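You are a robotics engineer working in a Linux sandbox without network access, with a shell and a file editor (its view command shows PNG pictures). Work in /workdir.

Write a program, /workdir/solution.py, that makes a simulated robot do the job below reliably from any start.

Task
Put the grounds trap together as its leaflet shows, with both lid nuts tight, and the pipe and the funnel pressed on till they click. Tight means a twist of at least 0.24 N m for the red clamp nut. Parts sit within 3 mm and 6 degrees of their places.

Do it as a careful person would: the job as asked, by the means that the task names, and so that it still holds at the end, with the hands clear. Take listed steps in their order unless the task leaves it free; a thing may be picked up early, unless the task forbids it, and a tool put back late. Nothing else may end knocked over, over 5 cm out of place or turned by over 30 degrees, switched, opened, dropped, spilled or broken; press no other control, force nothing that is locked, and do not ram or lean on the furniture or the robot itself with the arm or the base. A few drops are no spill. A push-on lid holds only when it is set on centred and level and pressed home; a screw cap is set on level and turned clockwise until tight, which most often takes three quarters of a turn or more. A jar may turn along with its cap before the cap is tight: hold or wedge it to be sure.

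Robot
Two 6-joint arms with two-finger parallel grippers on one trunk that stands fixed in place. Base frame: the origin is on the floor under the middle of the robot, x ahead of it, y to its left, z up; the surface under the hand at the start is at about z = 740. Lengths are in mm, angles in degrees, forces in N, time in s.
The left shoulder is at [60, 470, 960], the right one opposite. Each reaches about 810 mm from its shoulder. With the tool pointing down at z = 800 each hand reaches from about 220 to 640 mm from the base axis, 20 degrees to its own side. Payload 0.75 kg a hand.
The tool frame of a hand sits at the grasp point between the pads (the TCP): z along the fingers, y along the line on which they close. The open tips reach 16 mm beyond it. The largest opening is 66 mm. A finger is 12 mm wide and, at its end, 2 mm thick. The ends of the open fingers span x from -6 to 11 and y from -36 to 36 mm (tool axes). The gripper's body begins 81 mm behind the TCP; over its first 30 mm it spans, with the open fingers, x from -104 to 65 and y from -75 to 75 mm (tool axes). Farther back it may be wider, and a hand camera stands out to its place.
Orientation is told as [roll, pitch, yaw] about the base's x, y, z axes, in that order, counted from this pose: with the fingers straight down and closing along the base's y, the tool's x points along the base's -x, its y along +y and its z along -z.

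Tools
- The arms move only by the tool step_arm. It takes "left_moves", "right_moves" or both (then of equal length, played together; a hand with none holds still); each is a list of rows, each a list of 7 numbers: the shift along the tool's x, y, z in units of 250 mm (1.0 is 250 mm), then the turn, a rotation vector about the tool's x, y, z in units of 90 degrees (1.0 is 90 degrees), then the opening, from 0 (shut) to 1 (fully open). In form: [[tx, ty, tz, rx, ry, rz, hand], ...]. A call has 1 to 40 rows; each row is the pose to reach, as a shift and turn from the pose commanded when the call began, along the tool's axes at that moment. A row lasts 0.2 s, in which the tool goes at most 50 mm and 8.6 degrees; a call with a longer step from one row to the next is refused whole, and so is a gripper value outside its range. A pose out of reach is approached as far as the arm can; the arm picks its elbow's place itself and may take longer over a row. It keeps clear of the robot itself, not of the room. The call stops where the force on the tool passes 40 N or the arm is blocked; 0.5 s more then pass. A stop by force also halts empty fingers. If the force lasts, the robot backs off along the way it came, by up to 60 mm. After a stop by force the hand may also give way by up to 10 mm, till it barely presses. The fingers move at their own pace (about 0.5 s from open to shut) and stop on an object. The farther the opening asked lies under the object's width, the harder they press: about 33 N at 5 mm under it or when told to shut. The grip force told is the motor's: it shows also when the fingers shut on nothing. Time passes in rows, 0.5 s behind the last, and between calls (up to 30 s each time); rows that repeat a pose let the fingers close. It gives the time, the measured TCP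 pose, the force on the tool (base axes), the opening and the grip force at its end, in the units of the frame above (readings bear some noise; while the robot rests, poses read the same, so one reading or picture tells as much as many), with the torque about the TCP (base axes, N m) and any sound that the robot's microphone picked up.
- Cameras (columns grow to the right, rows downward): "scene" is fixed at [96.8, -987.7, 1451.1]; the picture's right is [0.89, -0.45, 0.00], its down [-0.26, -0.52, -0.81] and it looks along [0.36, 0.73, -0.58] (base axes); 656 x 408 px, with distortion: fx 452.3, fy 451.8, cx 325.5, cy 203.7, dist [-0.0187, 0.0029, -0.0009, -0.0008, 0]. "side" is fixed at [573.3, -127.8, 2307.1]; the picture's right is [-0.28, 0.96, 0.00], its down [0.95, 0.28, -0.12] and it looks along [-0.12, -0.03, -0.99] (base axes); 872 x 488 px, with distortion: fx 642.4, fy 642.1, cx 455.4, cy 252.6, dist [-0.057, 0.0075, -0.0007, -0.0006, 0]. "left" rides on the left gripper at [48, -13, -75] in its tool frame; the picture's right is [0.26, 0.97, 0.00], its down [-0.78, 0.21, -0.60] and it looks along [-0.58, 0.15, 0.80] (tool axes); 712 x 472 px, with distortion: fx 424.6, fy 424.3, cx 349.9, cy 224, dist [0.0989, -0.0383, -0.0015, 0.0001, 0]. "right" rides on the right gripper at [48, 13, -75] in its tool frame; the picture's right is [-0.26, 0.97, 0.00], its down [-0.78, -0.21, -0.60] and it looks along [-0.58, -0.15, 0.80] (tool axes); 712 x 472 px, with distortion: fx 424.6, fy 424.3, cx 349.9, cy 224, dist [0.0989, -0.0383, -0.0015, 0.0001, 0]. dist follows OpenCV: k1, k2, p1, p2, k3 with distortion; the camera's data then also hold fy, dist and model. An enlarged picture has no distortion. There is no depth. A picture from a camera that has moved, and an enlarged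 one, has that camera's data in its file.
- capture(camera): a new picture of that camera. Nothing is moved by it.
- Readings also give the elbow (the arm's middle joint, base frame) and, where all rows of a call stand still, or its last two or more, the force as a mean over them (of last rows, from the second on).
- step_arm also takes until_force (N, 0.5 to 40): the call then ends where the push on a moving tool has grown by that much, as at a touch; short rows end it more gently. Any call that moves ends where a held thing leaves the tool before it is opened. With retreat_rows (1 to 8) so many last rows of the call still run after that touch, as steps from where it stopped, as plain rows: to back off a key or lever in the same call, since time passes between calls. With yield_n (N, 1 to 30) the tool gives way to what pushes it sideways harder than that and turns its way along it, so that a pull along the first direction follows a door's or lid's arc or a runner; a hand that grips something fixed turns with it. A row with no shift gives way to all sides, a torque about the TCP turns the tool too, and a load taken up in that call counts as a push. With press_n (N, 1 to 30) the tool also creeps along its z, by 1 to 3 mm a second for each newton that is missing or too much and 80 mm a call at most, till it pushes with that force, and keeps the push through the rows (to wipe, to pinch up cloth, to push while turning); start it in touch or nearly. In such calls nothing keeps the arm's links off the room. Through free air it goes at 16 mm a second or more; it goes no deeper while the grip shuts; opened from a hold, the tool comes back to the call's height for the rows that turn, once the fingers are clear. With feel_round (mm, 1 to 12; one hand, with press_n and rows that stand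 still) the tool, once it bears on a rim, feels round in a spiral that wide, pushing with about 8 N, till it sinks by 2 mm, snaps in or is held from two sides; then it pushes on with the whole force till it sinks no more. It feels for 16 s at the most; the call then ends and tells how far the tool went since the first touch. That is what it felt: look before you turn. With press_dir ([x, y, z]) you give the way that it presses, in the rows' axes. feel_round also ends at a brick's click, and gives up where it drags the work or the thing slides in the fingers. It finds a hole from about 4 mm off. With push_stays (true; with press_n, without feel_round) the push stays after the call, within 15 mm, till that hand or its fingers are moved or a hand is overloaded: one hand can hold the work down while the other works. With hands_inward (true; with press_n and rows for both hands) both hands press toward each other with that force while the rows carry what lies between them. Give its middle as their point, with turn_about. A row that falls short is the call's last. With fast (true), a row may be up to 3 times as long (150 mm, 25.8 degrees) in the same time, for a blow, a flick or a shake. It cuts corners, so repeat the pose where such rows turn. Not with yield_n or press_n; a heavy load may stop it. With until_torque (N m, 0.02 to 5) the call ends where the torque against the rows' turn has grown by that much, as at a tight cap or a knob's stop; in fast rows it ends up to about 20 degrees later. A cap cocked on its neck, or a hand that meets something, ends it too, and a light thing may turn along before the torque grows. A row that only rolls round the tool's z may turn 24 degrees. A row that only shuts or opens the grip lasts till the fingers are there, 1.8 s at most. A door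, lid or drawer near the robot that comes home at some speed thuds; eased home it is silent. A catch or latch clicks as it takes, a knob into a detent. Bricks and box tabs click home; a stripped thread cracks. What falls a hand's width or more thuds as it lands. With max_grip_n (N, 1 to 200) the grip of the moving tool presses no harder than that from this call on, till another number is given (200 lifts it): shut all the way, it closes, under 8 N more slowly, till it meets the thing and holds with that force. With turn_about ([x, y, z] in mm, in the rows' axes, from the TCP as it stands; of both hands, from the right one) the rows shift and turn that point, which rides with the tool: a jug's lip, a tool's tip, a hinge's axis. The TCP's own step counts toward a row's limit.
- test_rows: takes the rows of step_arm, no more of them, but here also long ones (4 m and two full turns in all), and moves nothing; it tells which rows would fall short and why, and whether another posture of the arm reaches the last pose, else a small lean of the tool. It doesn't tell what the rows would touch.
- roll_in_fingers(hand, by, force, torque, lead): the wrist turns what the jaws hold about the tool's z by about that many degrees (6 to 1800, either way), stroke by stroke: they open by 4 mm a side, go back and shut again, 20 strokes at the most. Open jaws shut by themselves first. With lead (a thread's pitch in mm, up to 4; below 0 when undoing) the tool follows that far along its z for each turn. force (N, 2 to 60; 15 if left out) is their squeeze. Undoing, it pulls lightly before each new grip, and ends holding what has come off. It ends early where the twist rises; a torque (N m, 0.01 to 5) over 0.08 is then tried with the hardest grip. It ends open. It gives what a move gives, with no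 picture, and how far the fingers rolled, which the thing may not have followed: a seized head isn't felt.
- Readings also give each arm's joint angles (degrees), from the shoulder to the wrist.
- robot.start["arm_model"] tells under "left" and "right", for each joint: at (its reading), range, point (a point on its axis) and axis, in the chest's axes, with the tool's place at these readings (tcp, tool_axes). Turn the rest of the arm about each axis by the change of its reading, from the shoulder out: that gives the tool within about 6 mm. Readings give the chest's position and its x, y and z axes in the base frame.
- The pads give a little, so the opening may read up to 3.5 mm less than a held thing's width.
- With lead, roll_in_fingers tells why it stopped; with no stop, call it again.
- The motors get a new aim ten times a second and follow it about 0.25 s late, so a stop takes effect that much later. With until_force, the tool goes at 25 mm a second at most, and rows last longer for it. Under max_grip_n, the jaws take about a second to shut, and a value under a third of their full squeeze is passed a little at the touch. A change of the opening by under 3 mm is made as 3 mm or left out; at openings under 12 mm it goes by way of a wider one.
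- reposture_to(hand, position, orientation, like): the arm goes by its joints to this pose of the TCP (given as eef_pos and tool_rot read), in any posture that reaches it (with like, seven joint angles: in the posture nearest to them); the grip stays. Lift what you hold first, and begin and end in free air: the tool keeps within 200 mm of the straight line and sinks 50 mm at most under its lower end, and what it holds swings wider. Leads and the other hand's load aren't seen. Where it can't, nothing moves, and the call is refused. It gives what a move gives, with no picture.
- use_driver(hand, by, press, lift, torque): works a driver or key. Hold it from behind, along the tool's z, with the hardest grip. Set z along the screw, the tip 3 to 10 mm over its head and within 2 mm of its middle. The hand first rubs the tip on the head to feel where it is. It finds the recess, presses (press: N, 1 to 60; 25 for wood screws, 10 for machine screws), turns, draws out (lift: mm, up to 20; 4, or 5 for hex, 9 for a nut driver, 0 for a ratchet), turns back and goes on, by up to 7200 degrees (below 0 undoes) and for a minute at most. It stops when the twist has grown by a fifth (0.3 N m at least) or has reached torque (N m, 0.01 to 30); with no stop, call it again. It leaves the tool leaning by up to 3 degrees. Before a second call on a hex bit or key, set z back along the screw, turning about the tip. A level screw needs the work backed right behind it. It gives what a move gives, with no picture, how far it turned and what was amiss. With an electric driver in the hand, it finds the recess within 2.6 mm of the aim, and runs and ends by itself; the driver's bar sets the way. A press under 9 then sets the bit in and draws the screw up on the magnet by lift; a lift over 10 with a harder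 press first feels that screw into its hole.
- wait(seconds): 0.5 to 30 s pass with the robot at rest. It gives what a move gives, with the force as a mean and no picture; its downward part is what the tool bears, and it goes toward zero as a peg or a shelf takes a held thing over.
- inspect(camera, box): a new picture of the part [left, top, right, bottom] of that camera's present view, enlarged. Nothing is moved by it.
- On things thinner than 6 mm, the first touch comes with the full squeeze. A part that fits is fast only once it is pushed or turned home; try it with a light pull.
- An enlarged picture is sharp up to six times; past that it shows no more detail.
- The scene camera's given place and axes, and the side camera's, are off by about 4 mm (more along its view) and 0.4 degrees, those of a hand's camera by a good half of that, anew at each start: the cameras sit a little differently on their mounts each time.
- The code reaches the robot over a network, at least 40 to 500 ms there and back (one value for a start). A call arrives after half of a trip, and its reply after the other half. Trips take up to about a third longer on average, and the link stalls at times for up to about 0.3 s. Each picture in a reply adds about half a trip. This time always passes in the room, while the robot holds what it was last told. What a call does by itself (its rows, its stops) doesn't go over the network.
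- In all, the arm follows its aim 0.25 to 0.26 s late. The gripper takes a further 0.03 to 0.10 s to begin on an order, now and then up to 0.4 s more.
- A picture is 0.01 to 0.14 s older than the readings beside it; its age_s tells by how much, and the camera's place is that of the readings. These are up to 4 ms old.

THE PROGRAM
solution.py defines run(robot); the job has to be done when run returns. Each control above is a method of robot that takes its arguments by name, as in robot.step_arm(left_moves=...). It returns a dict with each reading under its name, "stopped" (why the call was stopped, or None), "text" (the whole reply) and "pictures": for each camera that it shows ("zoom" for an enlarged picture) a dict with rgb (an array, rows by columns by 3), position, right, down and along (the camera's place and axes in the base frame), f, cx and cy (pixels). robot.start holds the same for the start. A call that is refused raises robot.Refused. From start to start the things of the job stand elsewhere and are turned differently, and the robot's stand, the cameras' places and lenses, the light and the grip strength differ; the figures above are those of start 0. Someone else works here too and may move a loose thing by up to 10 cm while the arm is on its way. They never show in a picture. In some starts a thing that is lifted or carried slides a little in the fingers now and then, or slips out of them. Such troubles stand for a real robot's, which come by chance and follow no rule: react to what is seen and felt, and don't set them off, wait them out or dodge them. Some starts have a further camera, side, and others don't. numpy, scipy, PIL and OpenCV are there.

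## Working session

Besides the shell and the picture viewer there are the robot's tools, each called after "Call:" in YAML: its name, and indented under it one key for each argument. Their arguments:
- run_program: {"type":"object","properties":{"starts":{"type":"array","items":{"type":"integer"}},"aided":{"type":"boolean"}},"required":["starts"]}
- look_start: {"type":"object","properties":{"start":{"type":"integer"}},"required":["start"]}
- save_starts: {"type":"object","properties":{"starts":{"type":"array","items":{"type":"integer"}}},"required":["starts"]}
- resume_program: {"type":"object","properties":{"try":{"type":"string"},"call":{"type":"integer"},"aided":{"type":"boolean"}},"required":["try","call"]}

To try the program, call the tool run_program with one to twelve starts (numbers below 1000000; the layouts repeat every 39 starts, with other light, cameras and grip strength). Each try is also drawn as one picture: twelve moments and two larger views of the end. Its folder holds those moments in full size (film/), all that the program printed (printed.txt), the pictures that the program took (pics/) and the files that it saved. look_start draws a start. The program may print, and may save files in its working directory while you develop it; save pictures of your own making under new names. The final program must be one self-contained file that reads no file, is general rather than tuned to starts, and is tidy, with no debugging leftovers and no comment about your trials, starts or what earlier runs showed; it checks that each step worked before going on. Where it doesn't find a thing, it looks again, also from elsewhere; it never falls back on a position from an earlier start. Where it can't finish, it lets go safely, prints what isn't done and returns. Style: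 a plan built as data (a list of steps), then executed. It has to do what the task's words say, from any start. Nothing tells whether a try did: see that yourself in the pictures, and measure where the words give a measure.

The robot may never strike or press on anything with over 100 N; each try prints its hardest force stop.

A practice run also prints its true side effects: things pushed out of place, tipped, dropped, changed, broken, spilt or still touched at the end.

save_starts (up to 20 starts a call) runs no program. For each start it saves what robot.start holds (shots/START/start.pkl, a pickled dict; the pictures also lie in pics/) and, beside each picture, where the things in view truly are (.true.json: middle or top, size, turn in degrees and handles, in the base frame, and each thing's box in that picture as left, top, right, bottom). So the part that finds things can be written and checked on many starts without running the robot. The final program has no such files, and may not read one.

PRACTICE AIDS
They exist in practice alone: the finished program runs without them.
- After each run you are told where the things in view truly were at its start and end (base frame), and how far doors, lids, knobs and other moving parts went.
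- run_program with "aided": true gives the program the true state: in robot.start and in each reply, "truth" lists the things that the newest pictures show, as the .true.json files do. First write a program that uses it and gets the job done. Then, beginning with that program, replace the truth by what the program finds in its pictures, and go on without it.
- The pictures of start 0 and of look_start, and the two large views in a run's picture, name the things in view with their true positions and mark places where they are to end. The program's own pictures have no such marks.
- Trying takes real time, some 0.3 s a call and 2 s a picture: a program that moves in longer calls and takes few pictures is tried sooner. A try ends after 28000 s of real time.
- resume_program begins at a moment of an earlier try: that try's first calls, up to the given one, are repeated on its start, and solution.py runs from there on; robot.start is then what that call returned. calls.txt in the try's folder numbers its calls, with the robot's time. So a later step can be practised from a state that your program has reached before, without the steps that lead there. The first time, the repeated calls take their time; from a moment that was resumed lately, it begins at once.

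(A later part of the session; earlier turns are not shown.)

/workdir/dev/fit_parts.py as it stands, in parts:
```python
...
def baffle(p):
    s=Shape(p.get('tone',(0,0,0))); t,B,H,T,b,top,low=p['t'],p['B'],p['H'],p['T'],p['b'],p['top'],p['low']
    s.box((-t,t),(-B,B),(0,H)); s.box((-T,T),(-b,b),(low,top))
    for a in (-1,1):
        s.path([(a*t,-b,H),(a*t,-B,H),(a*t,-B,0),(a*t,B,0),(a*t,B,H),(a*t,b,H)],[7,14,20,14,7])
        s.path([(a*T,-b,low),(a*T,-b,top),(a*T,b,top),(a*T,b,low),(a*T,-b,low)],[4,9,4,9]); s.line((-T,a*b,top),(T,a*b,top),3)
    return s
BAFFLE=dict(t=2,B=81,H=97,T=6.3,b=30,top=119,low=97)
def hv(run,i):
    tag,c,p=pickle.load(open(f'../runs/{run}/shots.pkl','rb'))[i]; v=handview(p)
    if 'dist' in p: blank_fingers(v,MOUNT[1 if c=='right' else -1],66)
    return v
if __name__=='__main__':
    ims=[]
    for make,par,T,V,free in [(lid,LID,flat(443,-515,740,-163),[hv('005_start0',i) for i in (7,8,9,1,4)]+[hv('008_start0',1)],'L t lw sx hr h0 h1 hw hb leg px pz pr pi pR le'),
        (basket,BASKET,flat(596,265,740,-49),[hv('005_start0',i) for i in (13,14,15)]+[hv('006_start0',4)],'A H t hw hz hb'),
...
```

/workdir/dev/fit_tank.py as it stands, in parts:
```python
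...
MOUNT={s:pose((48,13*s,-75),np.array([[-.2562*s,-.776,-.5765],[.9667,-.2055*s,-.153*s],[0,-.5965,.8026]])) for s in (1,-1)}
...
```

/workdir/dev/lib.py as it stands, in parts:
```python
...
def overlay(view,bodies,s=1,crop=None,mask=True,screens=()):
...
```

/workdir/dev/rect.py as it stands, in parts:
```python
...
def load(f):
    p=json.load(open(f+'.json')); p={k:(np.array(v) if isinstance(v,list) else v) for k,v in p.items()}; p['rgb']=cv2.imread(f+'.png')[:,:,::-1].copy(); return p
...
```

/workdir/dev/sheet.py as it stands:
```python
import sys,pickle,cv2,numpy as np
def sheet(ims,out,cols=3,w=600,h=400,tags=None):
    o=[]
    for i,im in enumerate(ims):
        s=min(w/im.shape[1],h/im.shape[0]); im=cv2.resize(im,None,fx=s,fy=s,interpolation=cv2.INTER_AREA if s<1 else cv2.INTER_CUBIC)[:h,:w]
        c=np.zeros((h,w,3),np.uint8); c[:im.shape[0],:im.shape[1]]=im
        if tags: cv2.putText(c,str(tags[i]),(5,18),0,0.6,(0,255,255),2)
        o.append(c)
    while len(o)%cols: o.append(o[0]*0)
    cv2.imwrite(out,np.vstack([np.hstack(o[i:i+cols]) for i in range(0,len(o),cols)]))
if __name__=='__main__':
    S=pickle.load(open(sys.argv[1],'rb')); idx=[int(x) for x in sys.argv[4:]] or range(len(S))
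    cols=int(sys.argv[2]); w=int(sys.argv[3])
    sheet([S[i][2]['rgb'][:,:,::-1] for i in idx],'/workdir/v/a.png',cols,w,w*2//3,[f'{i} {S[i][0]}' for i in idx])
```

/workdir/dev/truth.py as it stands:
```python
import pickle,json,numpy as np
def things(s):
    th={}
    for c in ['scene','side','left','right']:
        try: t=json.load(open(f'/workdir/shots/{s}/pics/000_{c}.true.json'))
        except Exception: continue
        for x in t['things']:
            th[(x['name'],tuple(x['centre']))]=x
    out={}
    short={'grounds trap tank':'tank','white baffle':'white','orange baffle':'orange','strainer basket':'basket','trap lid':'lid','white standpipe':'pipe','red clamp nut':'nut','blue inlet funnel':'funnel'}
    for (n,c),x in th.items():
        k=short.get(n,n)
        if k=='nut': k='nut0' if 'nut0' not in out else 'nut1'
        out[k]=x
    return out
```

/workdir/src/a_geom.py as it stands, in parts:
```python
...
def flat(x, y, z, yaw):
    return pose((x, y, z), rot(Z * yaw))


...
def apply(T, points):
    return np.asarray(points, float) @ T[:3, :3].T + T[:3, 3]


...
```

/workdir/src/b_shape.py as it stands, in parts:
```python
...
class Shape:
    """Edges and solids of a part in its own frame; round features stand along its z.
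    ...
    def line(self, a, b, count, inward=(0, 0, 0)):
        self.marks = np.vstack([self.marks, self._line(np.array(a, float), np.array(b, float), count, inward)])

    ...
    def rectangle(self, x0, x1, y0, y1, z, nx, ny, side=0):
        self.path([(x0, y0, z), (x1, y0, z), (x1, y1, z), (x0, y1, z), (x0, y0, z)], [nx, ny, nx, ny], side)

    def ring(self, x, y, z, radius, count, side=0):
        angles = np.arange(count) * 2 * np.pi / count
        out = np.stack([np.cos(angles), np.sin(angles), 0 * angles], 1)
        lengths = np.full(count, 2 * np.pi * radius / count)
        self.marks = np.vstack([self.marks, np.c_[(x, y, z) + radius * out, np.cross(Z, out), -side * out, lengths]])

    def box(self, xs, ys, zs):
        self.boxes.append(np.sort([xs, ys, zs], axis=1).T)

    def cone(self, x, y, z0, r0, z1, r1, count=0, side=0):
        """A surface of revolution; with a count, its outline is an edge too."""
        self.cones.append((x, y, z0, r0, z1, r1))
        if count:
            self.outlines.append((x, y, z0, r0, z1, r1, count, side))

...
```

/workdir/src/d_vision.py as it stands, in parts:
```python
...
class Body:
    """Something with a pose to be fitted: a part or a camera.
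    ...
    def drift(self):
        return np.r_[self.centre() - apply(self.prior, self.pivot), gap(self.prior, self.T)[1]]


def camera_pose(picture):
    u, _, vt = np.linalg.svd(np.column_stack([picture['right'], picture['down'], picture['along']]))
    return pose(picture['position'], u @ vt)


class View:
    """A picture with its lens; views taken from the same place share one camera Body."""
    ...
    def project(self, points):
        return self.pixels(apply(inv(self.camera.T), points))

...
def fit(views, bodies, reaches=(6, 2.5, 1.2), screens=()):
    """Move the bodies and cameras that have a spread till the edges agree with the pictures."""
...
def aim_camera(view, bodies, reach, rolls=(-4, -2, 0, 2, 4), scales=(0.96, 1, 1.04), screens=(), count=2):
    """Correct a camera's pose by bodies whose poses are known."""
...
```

```bash
cd /workdir/dev; python3 -c "
from lib import *
ims=[];tags=[]
for s in (0,9,22):
    d=pickle.load(open(f'../runs/009_start{s}/cal.pkl','rb'))
    for n,c,p in d['zoom']:
        if c=='scene' and 'tank' not in n: ims.append(p['rgb'][:,:,::-1]);tags.append(f'{s}')
sheet(ims,'../v/a.png',4,500,314,tags)
"
```

```text
(no output)
```

View /workdir/v/a.png

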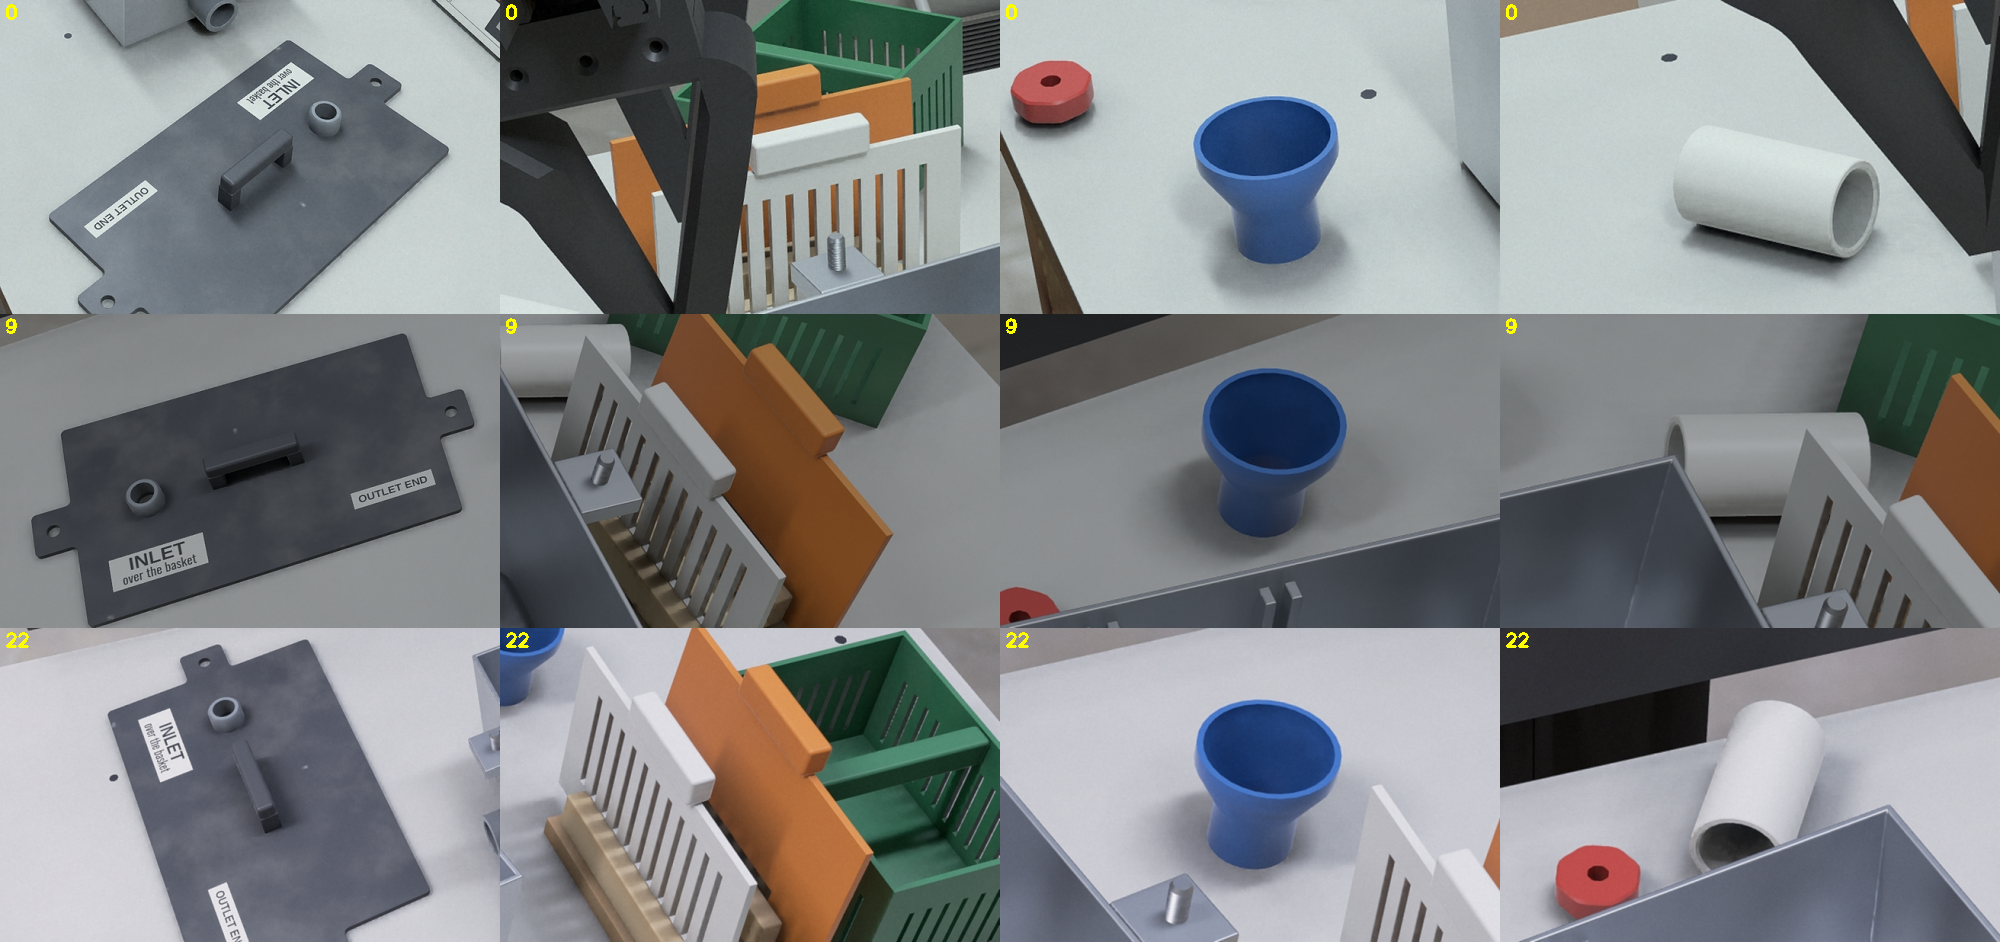

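```bash
cd /workdir/dev; cat > fit2.py <<'E'
from lib import *
from fit_tank import handview,MOUNT
from fit_parts import hv
np.set_printoptions(precision=1,suppress=True,linewidth=170)
CAL={s:pickle.load(open(f'../runs/009_start{s}/cal.pkl','rb')) for s in (0,9,22)}
def zooms(name):
    for s in CAL:
        for n,c,p in CAL[s]['zoom']:
            if name in n: yield s,View(p,Body(camera_pose(p),[8,8,8,.6,.6,.6]))
def lid(p):
    s=Shape((-1,0,0)); L,W,t,e,lw=p['L'],p['W'],p['t'],p['le'],p['lw']
    s.box((-L,L),(-W,W),(0,t)); s.box((-e,e),(-lw,lw),(0,t))
    for z in (0,t):
        for a in (-1,1):
            s.line((-L,a*W,z),(L,a*W,z),30,-a*Y); s.line((a*e,-lw,z),(a*e,lw,z),5,-a*X)
            for b in (-1,1):
                s.line((a*L,b*lw,z),(a*L,b*W,z),9,-a*X); s.line((a*L,b*lw,z),(a*e,b*lw,z),5,-b*Y)
    for a in (-1,1): s.ring(a*p['sx'],0,t,p['hr'],10)
    h0,h1,hw,hz,hb,leg=p['h0'],p['h1'],p['hw'],p['hz'],p['hb'],p['leg']
    s.box((h0,h1),(-hw,hw),(hb,hz)); s.rectangle(h0,h1,-hw,hw,hz,12,3); s.rectangle(h0+leg,h1-leg,-hw,hw,hb,8,1)
    for x0,x1 in ((h0,h0+leg),(h1-leg,h1)):
        s.box((x0,x1),(-hw,hw),(0,hz))
        for x in (x0,x1):
            for y in (-hw,hw): s.line((x,y,t),(x,y,hb),3)
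    s.ring(p['px'],0,p['pz'],p['pr'],16); s.ring(p['px'],0,p['pz'],p['pi'],14,1); s.cone(p['px'],0,t,p['pR'],p['pm'],p['pR'],3);s.cone(p['px'],0,p['pm'],p['pR'],p['pz'],p['pr'],3)
    s.rectangle(p['a0'],p['a1'],p['a2'],p['a3'],t,12,6,-1); s.rectangle(p['b0'],p['b1'],p['b2'],p['b3'],t,12,4,-1)
    return s
LID=dict(L=141,W=86,t=4,le=171,lw=17,sx=156,hr=5,h0=-35,h1=35,hw=5.5,hz=36,hb=25,leg=9,px=-85,pz=22,pm=13,pr=11,pi=8.5,pR=13,a0=-120,a1=-50,a2=-75,a3=-40,b0=60,b1=125,b2=-68,b3=-52)
def rectify(v,T,z,x0,x1,y0,y1,k):
    xs,ys=np.meshgrid(np.arange(x0,x1,1/k),np.arange(y1,y0,-1/k)); uv=v.project(apply(T,np.stack([xs,ys,0*xs+z],-1))).astype(np.float32)
    im=cv2.remap(v.rgb[:,:,::-1],uv,None,cv2.INTER_CUBIC)
    for x in range(int(np.ceil(x0/20))*20,x1,20): cv2.line(im,(int((x-x0)*k),0),(int((x-x0)*k),8),(0,0,255)); cv2.putText(im,str(x),(int((x-x0)*k)-10,22),0,.4,(0,0,255))
    for y in range(int(np.ceil(y0/20))*20,y1,20): cv2.line(im,(0,int((y1-y)*k)),(8,int((y1-y)*k)),(0,0,255)); cv2.putText(im,str(y),(10,int((y1-y)*k)+4),0,.4,(0,0,255))
    return im
if __name__=='__main__':
    V=[];P=[]
    for s,v in zooms('lid'):
        t=things(s)['lid']; V.append(v); P.append(flat(*t['centre'][:2],740,t['yaw']))
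    for i in (7,8,9): V.append(hv('005_start0',i)); P.append(P[0])
    for v,T in zip(V,P): aim_camera(v,[Body(T,None,lid(LID))],30)
    print([round(v.camera.match,2) for v in V])
    sheet([rectify(V[i],P[i],4,-180,180,-95,95,2.6) for i in (2,3,5,6)],'../v/a.png',2,940,500)
E
python3 fit2.py
```

```text
[np.float64(0.57), np.float64(0.59), np.float64(0.52), np.float64(0.53), np.float64(0.6), np.float64(0.54), np.float64(0.73), np.float64(0.68), np.float64(0.6)]
```

View /workdir/v/a.png

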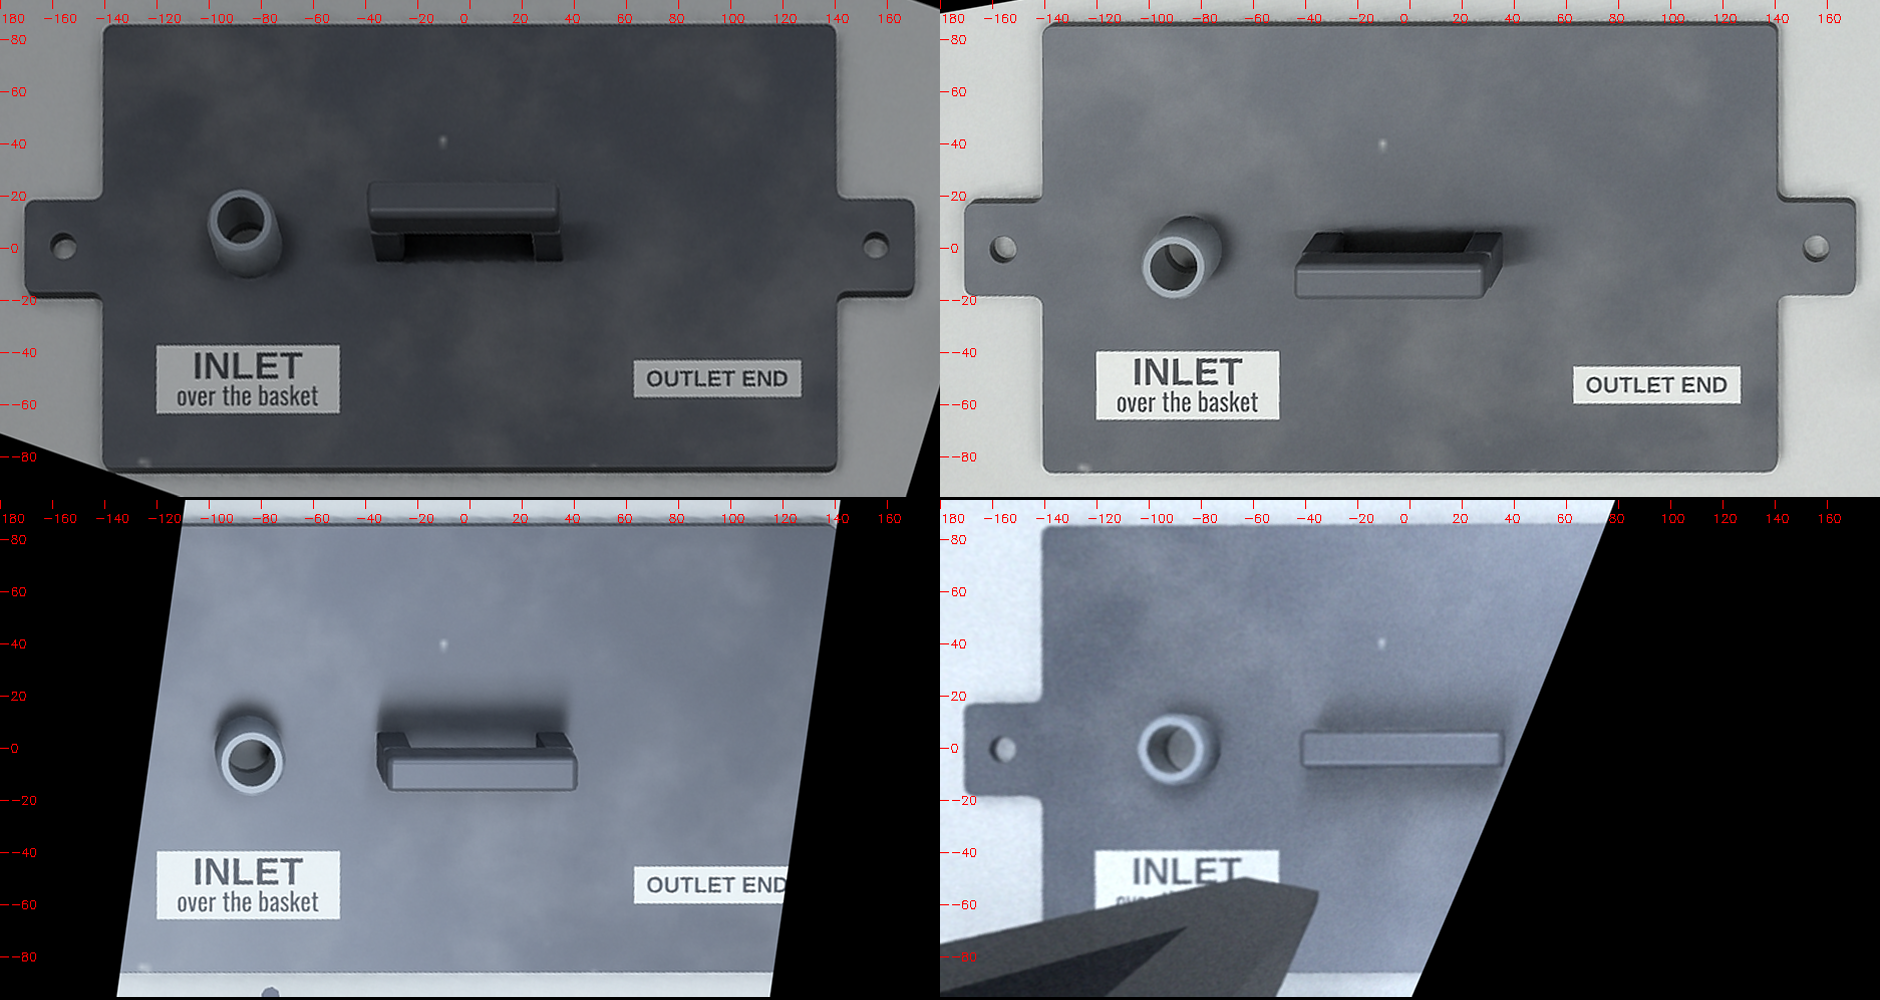

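```bash
cd /workdir/dev; cat > fit3.py <<'E'
from fit2 import *
LID.update(lw=18,a0=-120,a1=-50,a2=-65,a3=-39,b0=63,b1=127,b2=-59,b3=-45,h0=-36,h1=36,leg=12,hw=6)
V=[];P=[]
for s,v in zooms('lid'):
    t=things(s)['lid']; V.append(v); P.append(flat(*t['centre'][:2],740,t['yaw']))
for i in (7,8,9): V.append(hv('005_start0',i)); P.append(P[0])
for v,T in zip(V,P): aim_camera(v,[Body(T,None,lid(LID))],30)
par=ba(lid,LID,'L t lw sx hr h0 h1 hw hb leg px pz pm pr pi pR a0 a1 a2 a3 b0 b1 b2 b3 hz'.split(),V,P,8,[3,2.5,2,2,1.5,1.5,1.2,1.2])
print([round(v.camera.match,2) for v in V])
ims=[overlay(V[i],[Body(P[i],None,lid(par))],1.4) for i in (0,2,4)]
def funnel(p):
    s=Shape((0,0,-1)); 
    s.ring(0,0,p['H'],p['R'],24,1); s.ring(0,0,p['H'],p['Ri'],24); s.ring(0,0,0,p['r'],16,1)
    s.cone(0,0,0,p['r'],p['z1'],p['r'],5,1); s.cone(0,0,p['z1'],p['r'],p['z2'],p['R'],6,1); s.cone(0,0,p['z2'],p['R'],p['H'],p['R'],3,1); s.ring(0,0,p['z2'],p['R'],16,1)
    return s
FUN=dict(H=50,R=28,Ri=25.5,r=17,z1=22,z2=44)
V=[];P=[]
for s,v in zooms('funnel'):
    t=things(s)['funnel']; V.append(v); P.append(flat(*t['centre'][:2],740,0))
for v,T in zip(V,P): aim_camera(v,[Body(T,None,funnel(FUN))],20,rolls=(0,),scales=(1,))
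par=ba(funnel,FUN,'H R Ri r z1 z2'.split(),V,P,8,[3,2.5,2,2,1.5,1.5,1.2,1.2])
print([round(v.camera.match,2) for v in V])
ims+=[overlay(V[i],[Body(P[i],None,funnel(par))],2,(150,50,500,360)) for i in (0,2,4)]
sheet(ims,'../v/a.png',3,660,440)
E
python3 fit3.py
```

```text
L=141.00(0.06) t=0.47(0.09) lw=18.50(0.05) sx=156.00(0.15) hr=4.50(0.10) h0=-35.44(0.13) h1=35.46(0.13) hw=5.93(0.04) hb=19.79(0.20) leg=10.42(0.17) px=-84.59(0.09) pz=18.05(0.15) pm=15.78(1.33) pr=11.59(0.06) pi=8.71(0.07) pR=12.90(0.11) a0=-120.21(0.13) a1=-50.16(0.12) a2=-65.26(0.08) a3=-39.18(0.07) b0=62.20(0.17) b1=126.42(0.22) b2=-59.24(0.09) b3=-45.13(0.09) hz=31.48(0.15)
[np.float64(0.84), np.float64(0.73), np.float64(0.74), np.float64(0.85), np.float64(0.84), np.float64(0.88), np.float64(0.8), np.float64(0.83), np.float64(0.71)]
H=50.26(0.24) R=27.92(0.08) Ri=25.30(0.08) r=16.60(0.10) z1=20.14(0.46) z2=45.08(0.25)
[np.float64(0.69), np.float64(0.91), np.float64(0.78), np.float64(0.84), np.float64(0.76), np.float64(0.84)]
```

View /workdir/v/a.png

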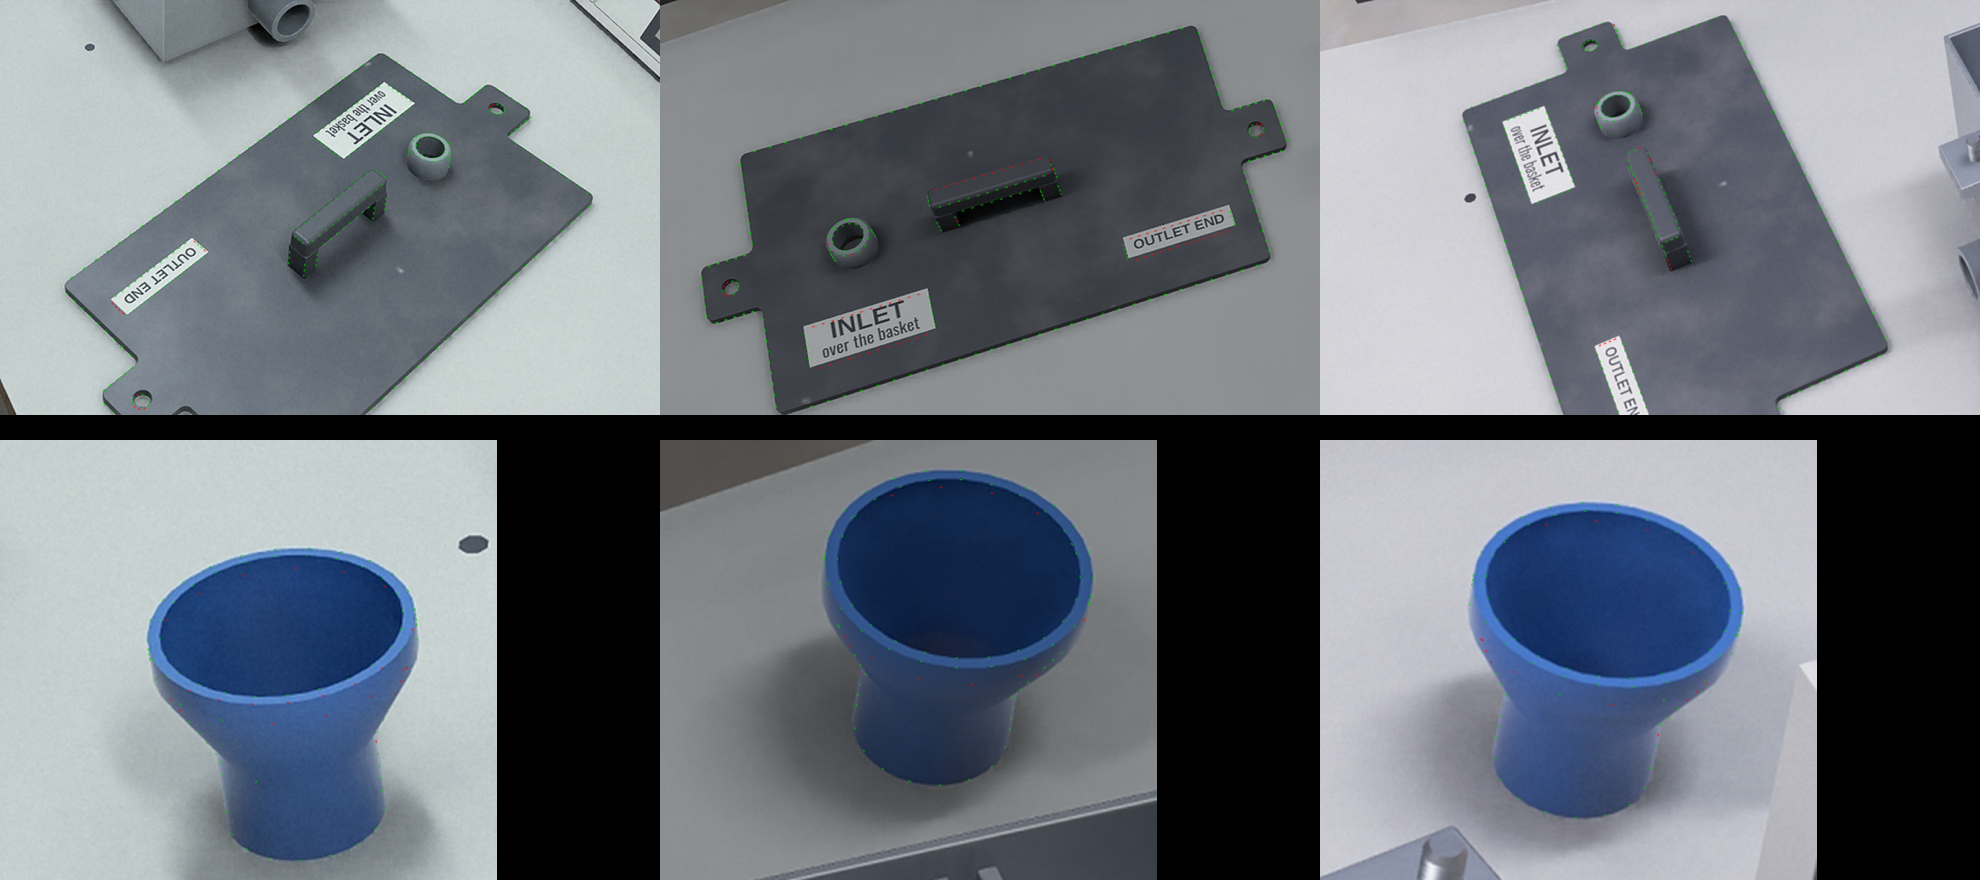

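```bash
cd /workdir/dev; cat > fit4.py <<'E'
from fit2 import *
from fit_parts import baffle,BAFFLE
BAFFLE.update(H=101,low=101,T=6.5)
V=[];P=[]
for s,v in zooms('orange'):
    if s==0 and len(V)==0 and 0: continue
    V.append(v); th=things(s); P.append([flat(*th[k]['centre'][:2],752,-90) for k in ('white','orange')])
for i in (13,14,20): V.append(hv('005_start0',i)); P.append(P[0])
for i in (4,5): V.append(hv('006_start0',i)); P.append(P[0])
ims=[]
for v,Ts in zip(V,P):
    B=[Body(T,None,baffle(BAFFLE)) for T in Ts]; aim_camera(v,B,40)
    for b in B: b.spread=np.array([1,1,.5,2,2,.5])
    fit([v],B,(3,2,1.2)); print(round(v.camera.match,2),[b.drift() for b in B])
    ims.append(overlay(v,B))
sheet(ims[1:10],'../v/a.png',3,660,440)
E
python3 fit4.py
```

```text
0.43 [array([ 0. ,  0.7,  0.1,  4.8, -1.2, -0.1]), array([-0. , -0.5, -0.1,  1.8, -1.7, -0.9])]
0.73 [array([ 0.1,  0.4, -0. ,  3.3,  0.9, -0. ]), array([-0.1, -0.4, -0. ,  0.2,  1.1,  0.1])]
0.59 [array([ 0.5, -0.3, -0. ,  2. ,  1. , -0.1]), array([-0.5,  0.4, -0. , -0.3,  1.9,  0.5])]
0.65 [array([-1.5, -0.8, -0.2,  2. , -1.2,  0.3]), array([ 1.6,  0.8,  0.1, -0.3, -3.1, -0.3])]
0.56 [array([ 0.3, -0.5, -0.3,  1.9,  0.5, -0.5]), array([-0.4,  0.6,  0.2,  0.1,  2.1,  0.8])]
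0.6 [array([-0.5, -3.8, -0.3, -2. , -1. ,  0.2]), array([ 0.5,  3.8,  0.3,  0.1, -2.6, -0.3])]
0.64 [array([ 0. ,  0.2,  0. ,  1.3, -0.5,  0. ]), array([-0. , -0.2,  0. , -0.4,  0. ,  0.1])]
0.66 [array([ 0.6,  0.1, -0.3, -2.5, -0.2, -0. ]), array([-0.6, -0.1,  0.3, -3.7,  0.2, -0.1])]
0.7 [array([ 0.7, -1.4,  0.3,  4.1, -2. ,  0.6]), array([-0.6,  1.4, -0.4,  0.7, -0.4, -0.7])]
0.6 [array([ 0. ,  0.3,  0.1,  1.8, -0.9, -0.4]), array([-0. , -0.3, -0.1, -0.5, -0.5,  0.5])]
0.41 [array([-0.1, -0.2,  0.2,  0.1,  0. , -0.4]), array([-0. ,  0.2, -0.1,  0.9,  1. ,  0.5])]
```

View /workdir/v/a.png

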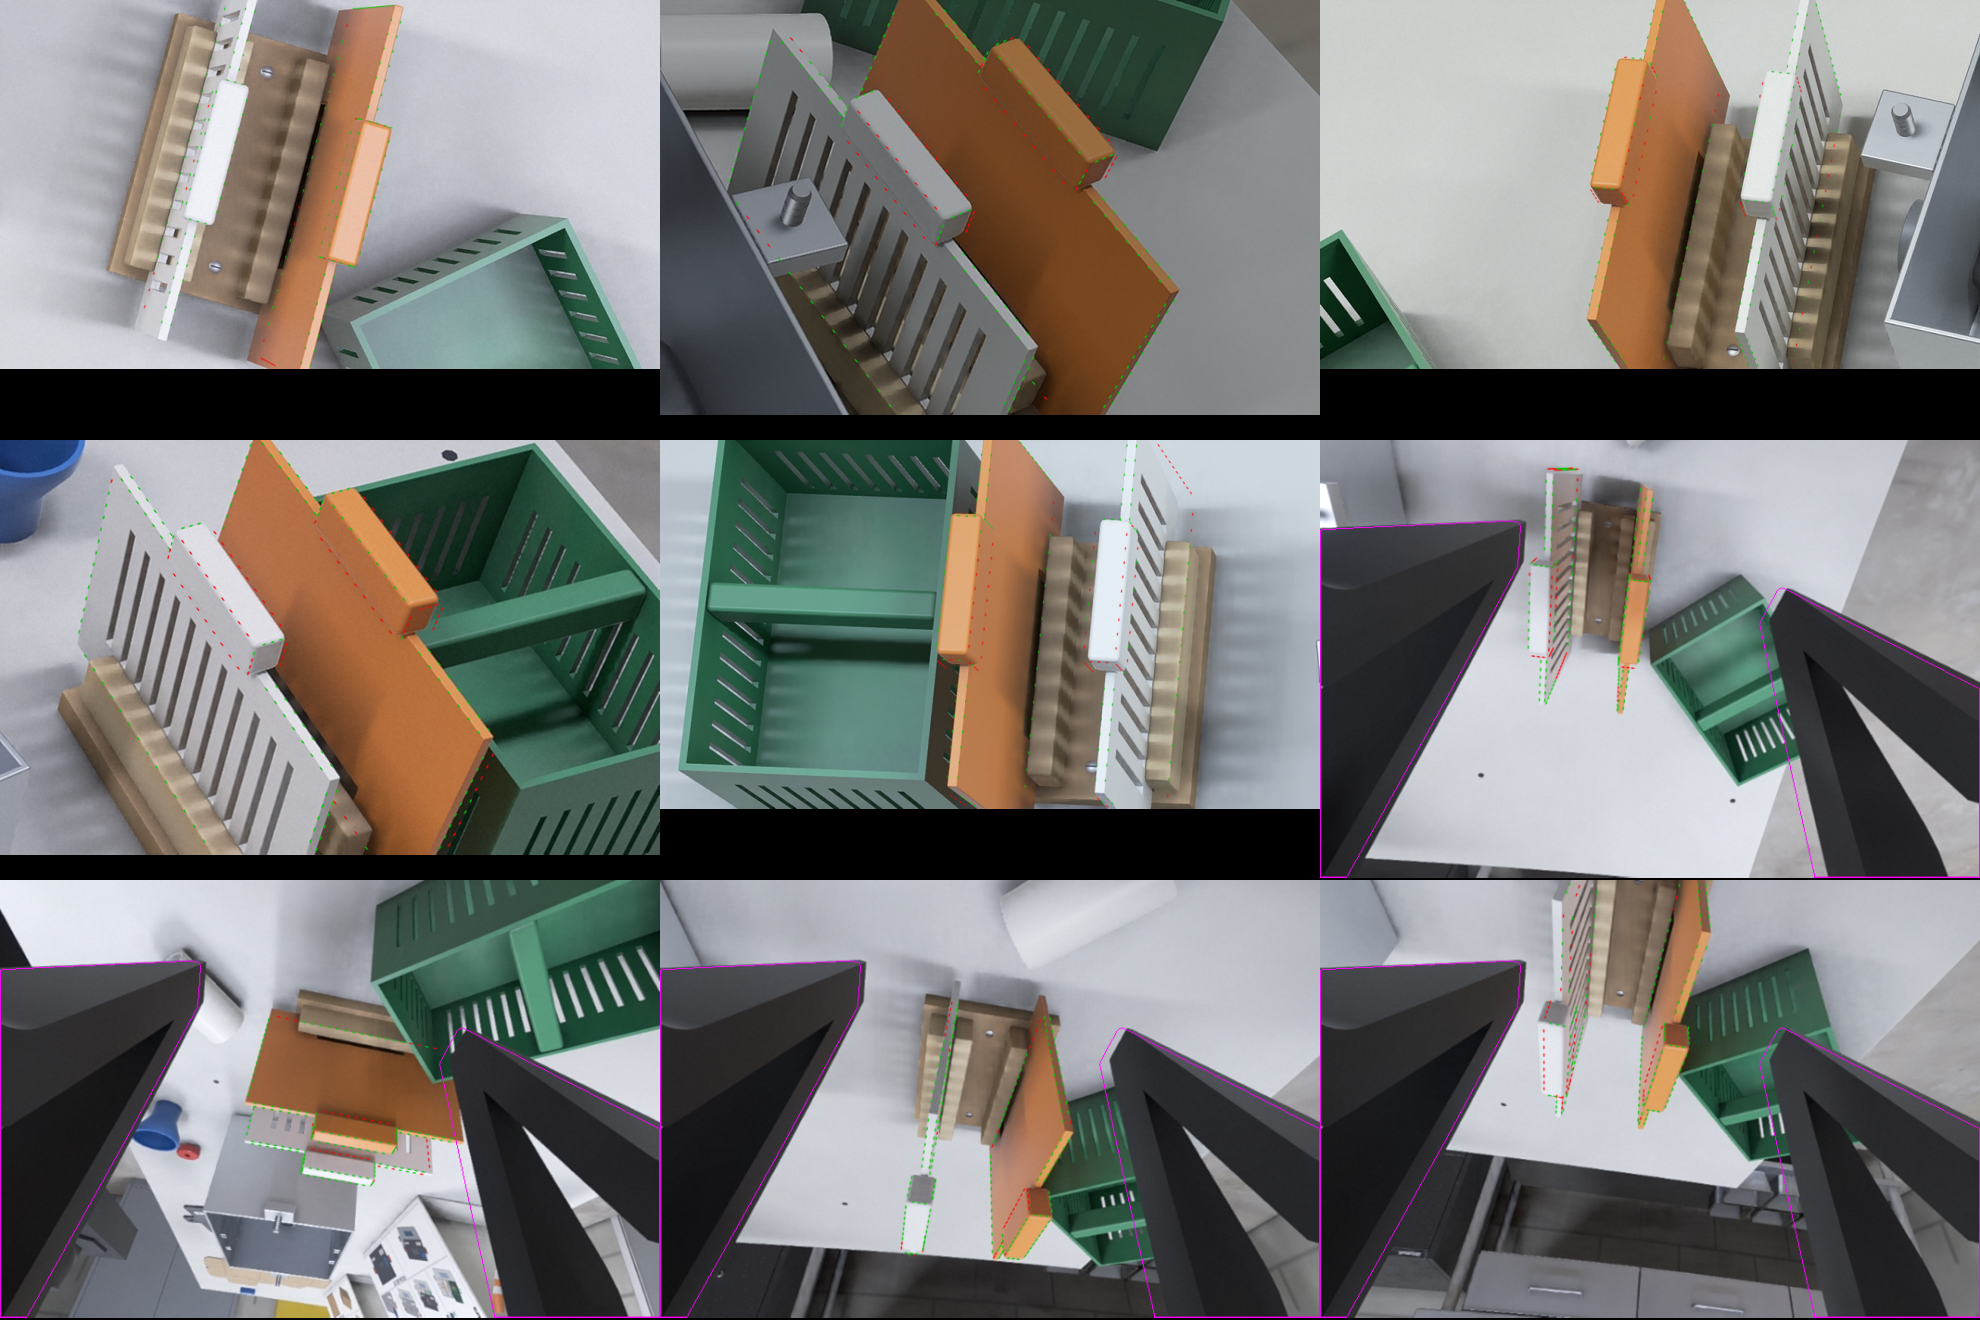

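```bash
cd /workdir/dev
python3 -c "
from lib import *
np.set_printoptions(linewidth=200,formatter={'float':lambda x:'%5.2f'%x})
d=pickle.load(open('../runs/009_start9/cal.pkl','rb'))
q0=d['logleft'][0][1]
for t,c,m,j,F,T in d['logleft']: print(t,'%5.1f'%(c[0]-q0[0]),m-q0,m-c,np.round(F,1))
print(d['start']['text'][:1500])
print({k:type(v) for k,v in d['start'].items()})
print(d['start']['arm_model']['left']['range'])
"
```

```text
95.1   0.0 [ 0.14  0.91 -0.54 -0.21  0.19  0.34] [ 0.14  0.91 -0.54 -0.21  0.19  0.34] [ 1.40 -2.40  2.00]
96.0   0.2 [ 0.14  0.88 -0.20  0.13  0.26  0.31] [-0.06  0.68 -0.40 -0.07  0.06  0.11] [ 1.00 -0.50 -0.70]
96.9   0.4 [ 0.19  0.88  0.10  0.42  0.26  0.32] [-0.21  0.48 -0.30  0.02 -0.14 -0.08] [ 1.40 -0.50  0.10]
97.8   0.6 [ 0.42  0.84  0.36  0.65  0.61  0.43] [-0.18  0.24 -0.24  0.05  0.01 -0.17] [ 0.10  0.40  0.50]
98.7   0.8 [ 0.63  0.91  0.29  0.77  1.00  0.52] [-0.17  0.11 -0.51 -0.03  0.20 -0.28] [ 0.10  1.00  0.30]
99.6   1.0 [ 0.91  0.90  0.65  0.90  1.04  0.69] [-0.09 -0.10 -0.35 -0.10  0.04 -0.31] [ 0.20 -0.80  1.30]
100.5   1.2 [ 1.07  0.87  1.22  1.03  0.90  0.72] [-0.13 -0.33  0.02 -0.17 -0.30 -0.48] [ 0.90 -0.30  1.20]
101.4   1.4 [ 1.17  0.90  1.21  1.47  1.55  1.18] [-0.23 -0.50 -0.19  0.07  0.15 -0.22] [-0.80  2.00  0.80]
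102.3   1.2 [ 1.21  0.88  1.24  1.34  1.50  1.23] [ 0.01 -0.32  0.04  0.14  0.30  0.03] [-1.00  1.50  0.50]
103.2   1.0 [ 1.18  0.94  1.16  1.04  1.23  1.23] [ 0.18 -0.06  0.16  0.04  0.23  0.23] [-1.10  1.00 -0.10]
104.1   0.8 [ 0.93  0.94  1.00  1.01  1.18  1.09] [ 0.13  0.14  0.20  0.21  0.38  0.29] [-2.20  1.90 -1.30]
105.0   0.6 [ 0.64  0.89  0.92  0.93  1.00  0.81] [ 0.04  0.29  0.32  0.33  0.40  0.21] [-0.50  0.60 -0.50]
106.0   0.4 [ 0.39  0.93  0.52  0.77  0.75  0.38] [-0.01  0.53  0.12  0.37  0.35 -0.02] [-1.20  0.60 -0.70]
106.9   0.2 [ 0.23  0.91  0.47  0.54  0.26  0.35] [ 0.03  0.71  0.27  0.34  0.06  0.15] [ 1.20 -0.60  0.40]
107.8   0.0 [ 0.07  0.85  0.33  0.15 -0.02  0.33] [ 0.07  0.85  0.33  0.15 -0.02  0.33] [ 1.20 -1.50 -0.60]
108.7  -0.2 [-0.16  0.84  0.12  0.11 -0.01 -0.40] [ 0.04  1.04  0.32  0.31  0.19 -0.20] [-0.90  0.30 -1.40]
109.6  -0.4 [-0.38  0.92 -0.11 -0.18 -0.16 -0.49] [ 0.02  1.32  0.29  0.22  0.24 -0.09] [ 0.70 -0.80 -0.90]
110.5  -0.6 [-0.49  0.83 -0.43 -0.34 -0.23 -0.58] [ 0.11  1.43  0.17  0.26  0.37  0.02] [-0.20  0.70 -1.00]
111.4  -0.8 [-0.75  0.79 -0.68 -0.59 -0.37 -0.71] [ 0.05  1.59  0.12  0.21  0.43  0.09] [ 0.30  0.40 -1.40]
112.3  -1.0 [-0.92  0.73 -0.84 -0.70 -0.55 -0.77] [ 0.08  1.73  0.16  0.30  0.45  0.23] [ 0.20 -1.50 -1.30]
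113.2  -1.2 [-1.20  0.55 -0.95 -0.72 -0.72 -0.95] [-0.00  1.75  0.25  0.48  0.48  0.25] [ 0.30  0.20 -1.30]
114.1  -1.4 [-1.25  0.31 -1.07 -1.15 -1.14 -1.36] [ 0.15  1.71  0.33  0.25  0.26  0.04] [ 1.10  0.10 -2.50]
115.0  -1.6 [-1.57  0.10 -1.24 -1.21 -1.30 -1.58] [ 0.03  1.70  0.36  0.39  0.30  0.02] [ 1.30 -0.50 -0.80]
115.9  -1.8 [-1.85 -0.21 -1.33 -1.31 -1.53 -1.76] [-0.05  1.59  0.47  0.49  0.27  0.04] [ 0.50 -0.10 -2.20]
119.6  -1.8 [-1.87 -0.27 -1.66 -1.50 -1.49 -1.76] [-0.07  1.53  0.14  0.30  0.31  0.04] [-0.20 -0.50 -1.10]
123.3  -1.8 [-1.89 -0.38 -1.83 -1.51 -1.44 -1.79] [-0.09  1.42 -0.03  0.29  0.36  0.01] [ 1.20 -0.10 -0.40]
127.0  -1.8 [-1.90 -0.42 -1.98 -1.47 -1.39 -1.81] [-0.10  1.38 -0.18  0.33  0.41 -0.01] [ 0.50 -0.80 -0.20]
128.3   0.2 [ 0.22 -0.49  0.15 -0.10 -0.09  0.11] [ 0.02 -0.69 -0.05 -0.30 -0.29 -0.09] [ 0.60 -0.90 -0.10]
129.2   0.2 [ 0.25 -0.49  0.34  0.00 -0.11  0.13] [ 0.05 -0.69  0.14 -0.20 -0.31 -0.07] [-0.80 -0.30  2.00]
130.1  -0.8 [-0.84 -0.41 -0.52 -0.46 -0.33 -0.82] [-0.04  0.39  0.28  0.34  0.47 -0.02] [-1.10  1.50 -1.20]
131.0  -0.8 [-0.83 -0.51 -0.39 -0.65 -0.71 -0.79] [-0.03  0.29  0.41  0.15  0.09  0.01] [ 0.70 -0.80  0.30]
132.5   2.2 [ 1.98  1.58  1.72  2.12  2.09  1.58] [-0.22 -0.62 -0.48 -0.08 -0.11 -0.62] [ 0.70 -0.20  1.10]
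133.4   2.2 [ 2.02  1.63  1.86  2.15  2.11  1.61] [-0.18 -0.57 -0.34 -0.05 -0.09 -0.59] [ 0.20  0.00  0.50]
134.9  -1.8 [-1.67 -0.00 -1.42 -1.45 -1.46 -1.46] [ 0.13  1.80  0.38  0.35  0.34  0.34] [ 0.80  0.30 -1.60]
135.8  -1.8 [-1.74 -0.10 -1.35 -1.55 -1.60 -1.52] [ 0.06  1.70  0.45  0.25  0.20  0.28] [ 0.90 -1.20 -0.80]
time: 0.0
left_eef_pos: [351.9, 226.1, 1057.5]
left_tool_rot: [0.4, 0.4, -0.2]
left_force: [0.0, 0.3, 0.3]
left_torque: [0.03, 0.01, 0.0]
left_opening: 66.0
left_grasp_force: 0.0
left_joint angles: [39.9, 4.4, 0.0, 85.1, 0.0, 91.1, 39.7]
left_elbow: [123.0, 416.9, 1255.0]
right_eef_pos: [341.7, -92.4, 1015.0]
right_tool_rot: [-0.6, 0.4, 0.1]
right_force: [1.0, -0.8, -0.2]
right_torque: [0.04, -0.02, -0.02]
right_opening: 66.0
right_grasp_force: 0.0
right_joint angles: [53.3, 23.4, 0.0, 66.0, 0.1, 91.4, 53.1]
right_elbow: [164.1, -330.9, 1212.0]
chest position: [-0.0, -0.0, 959.9]
chest axes: [[1.0, 0.0, 0.0], [0.0, 1.0, 0.0], [0.0, 0.0, 1.0]]
{'stopped': <class 'NoneType'>, 'text': <class 'str'>, 'time': <class 'float'>, 'left_eef_pos': <class 'list'>, 'left_tool_rot': <class 'list'>, 'left_force': <class 'list'>, 'left_torque': <class 'list'>, 'left_opening': <class 'float'>, 'left_grasp_force': <class 'float'>, 'left_joint angles': <class 'list'>, 'left_elbow': <class 'list'>, 'right_eef_pos': <class 'list'>, 'right_tool_rot': <class 'list'>, 'right_force': <class 'list'>, 'right_torque': <class 'list'>, 'right_opening': <class 'float'>, 'right_grasp_force': <class 'float'>, 'right_joint angles': <class 'list'>, 'right_elbow': <class 'list'>, 'chest position': <class 'list'>, 'chest axes': <class 'list'>, 'truth': <class 'list'>, 'pictures': <class 'dict'>, 'arm_model': <class 'dict'>}
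[[-175.0, 175.0], [-104.0, 70.0], [0.0, 0.0], [2.0, 178.0], [-175.0, 175.0], [-105.0, 126.0], [-175.0, 175.0]]
```

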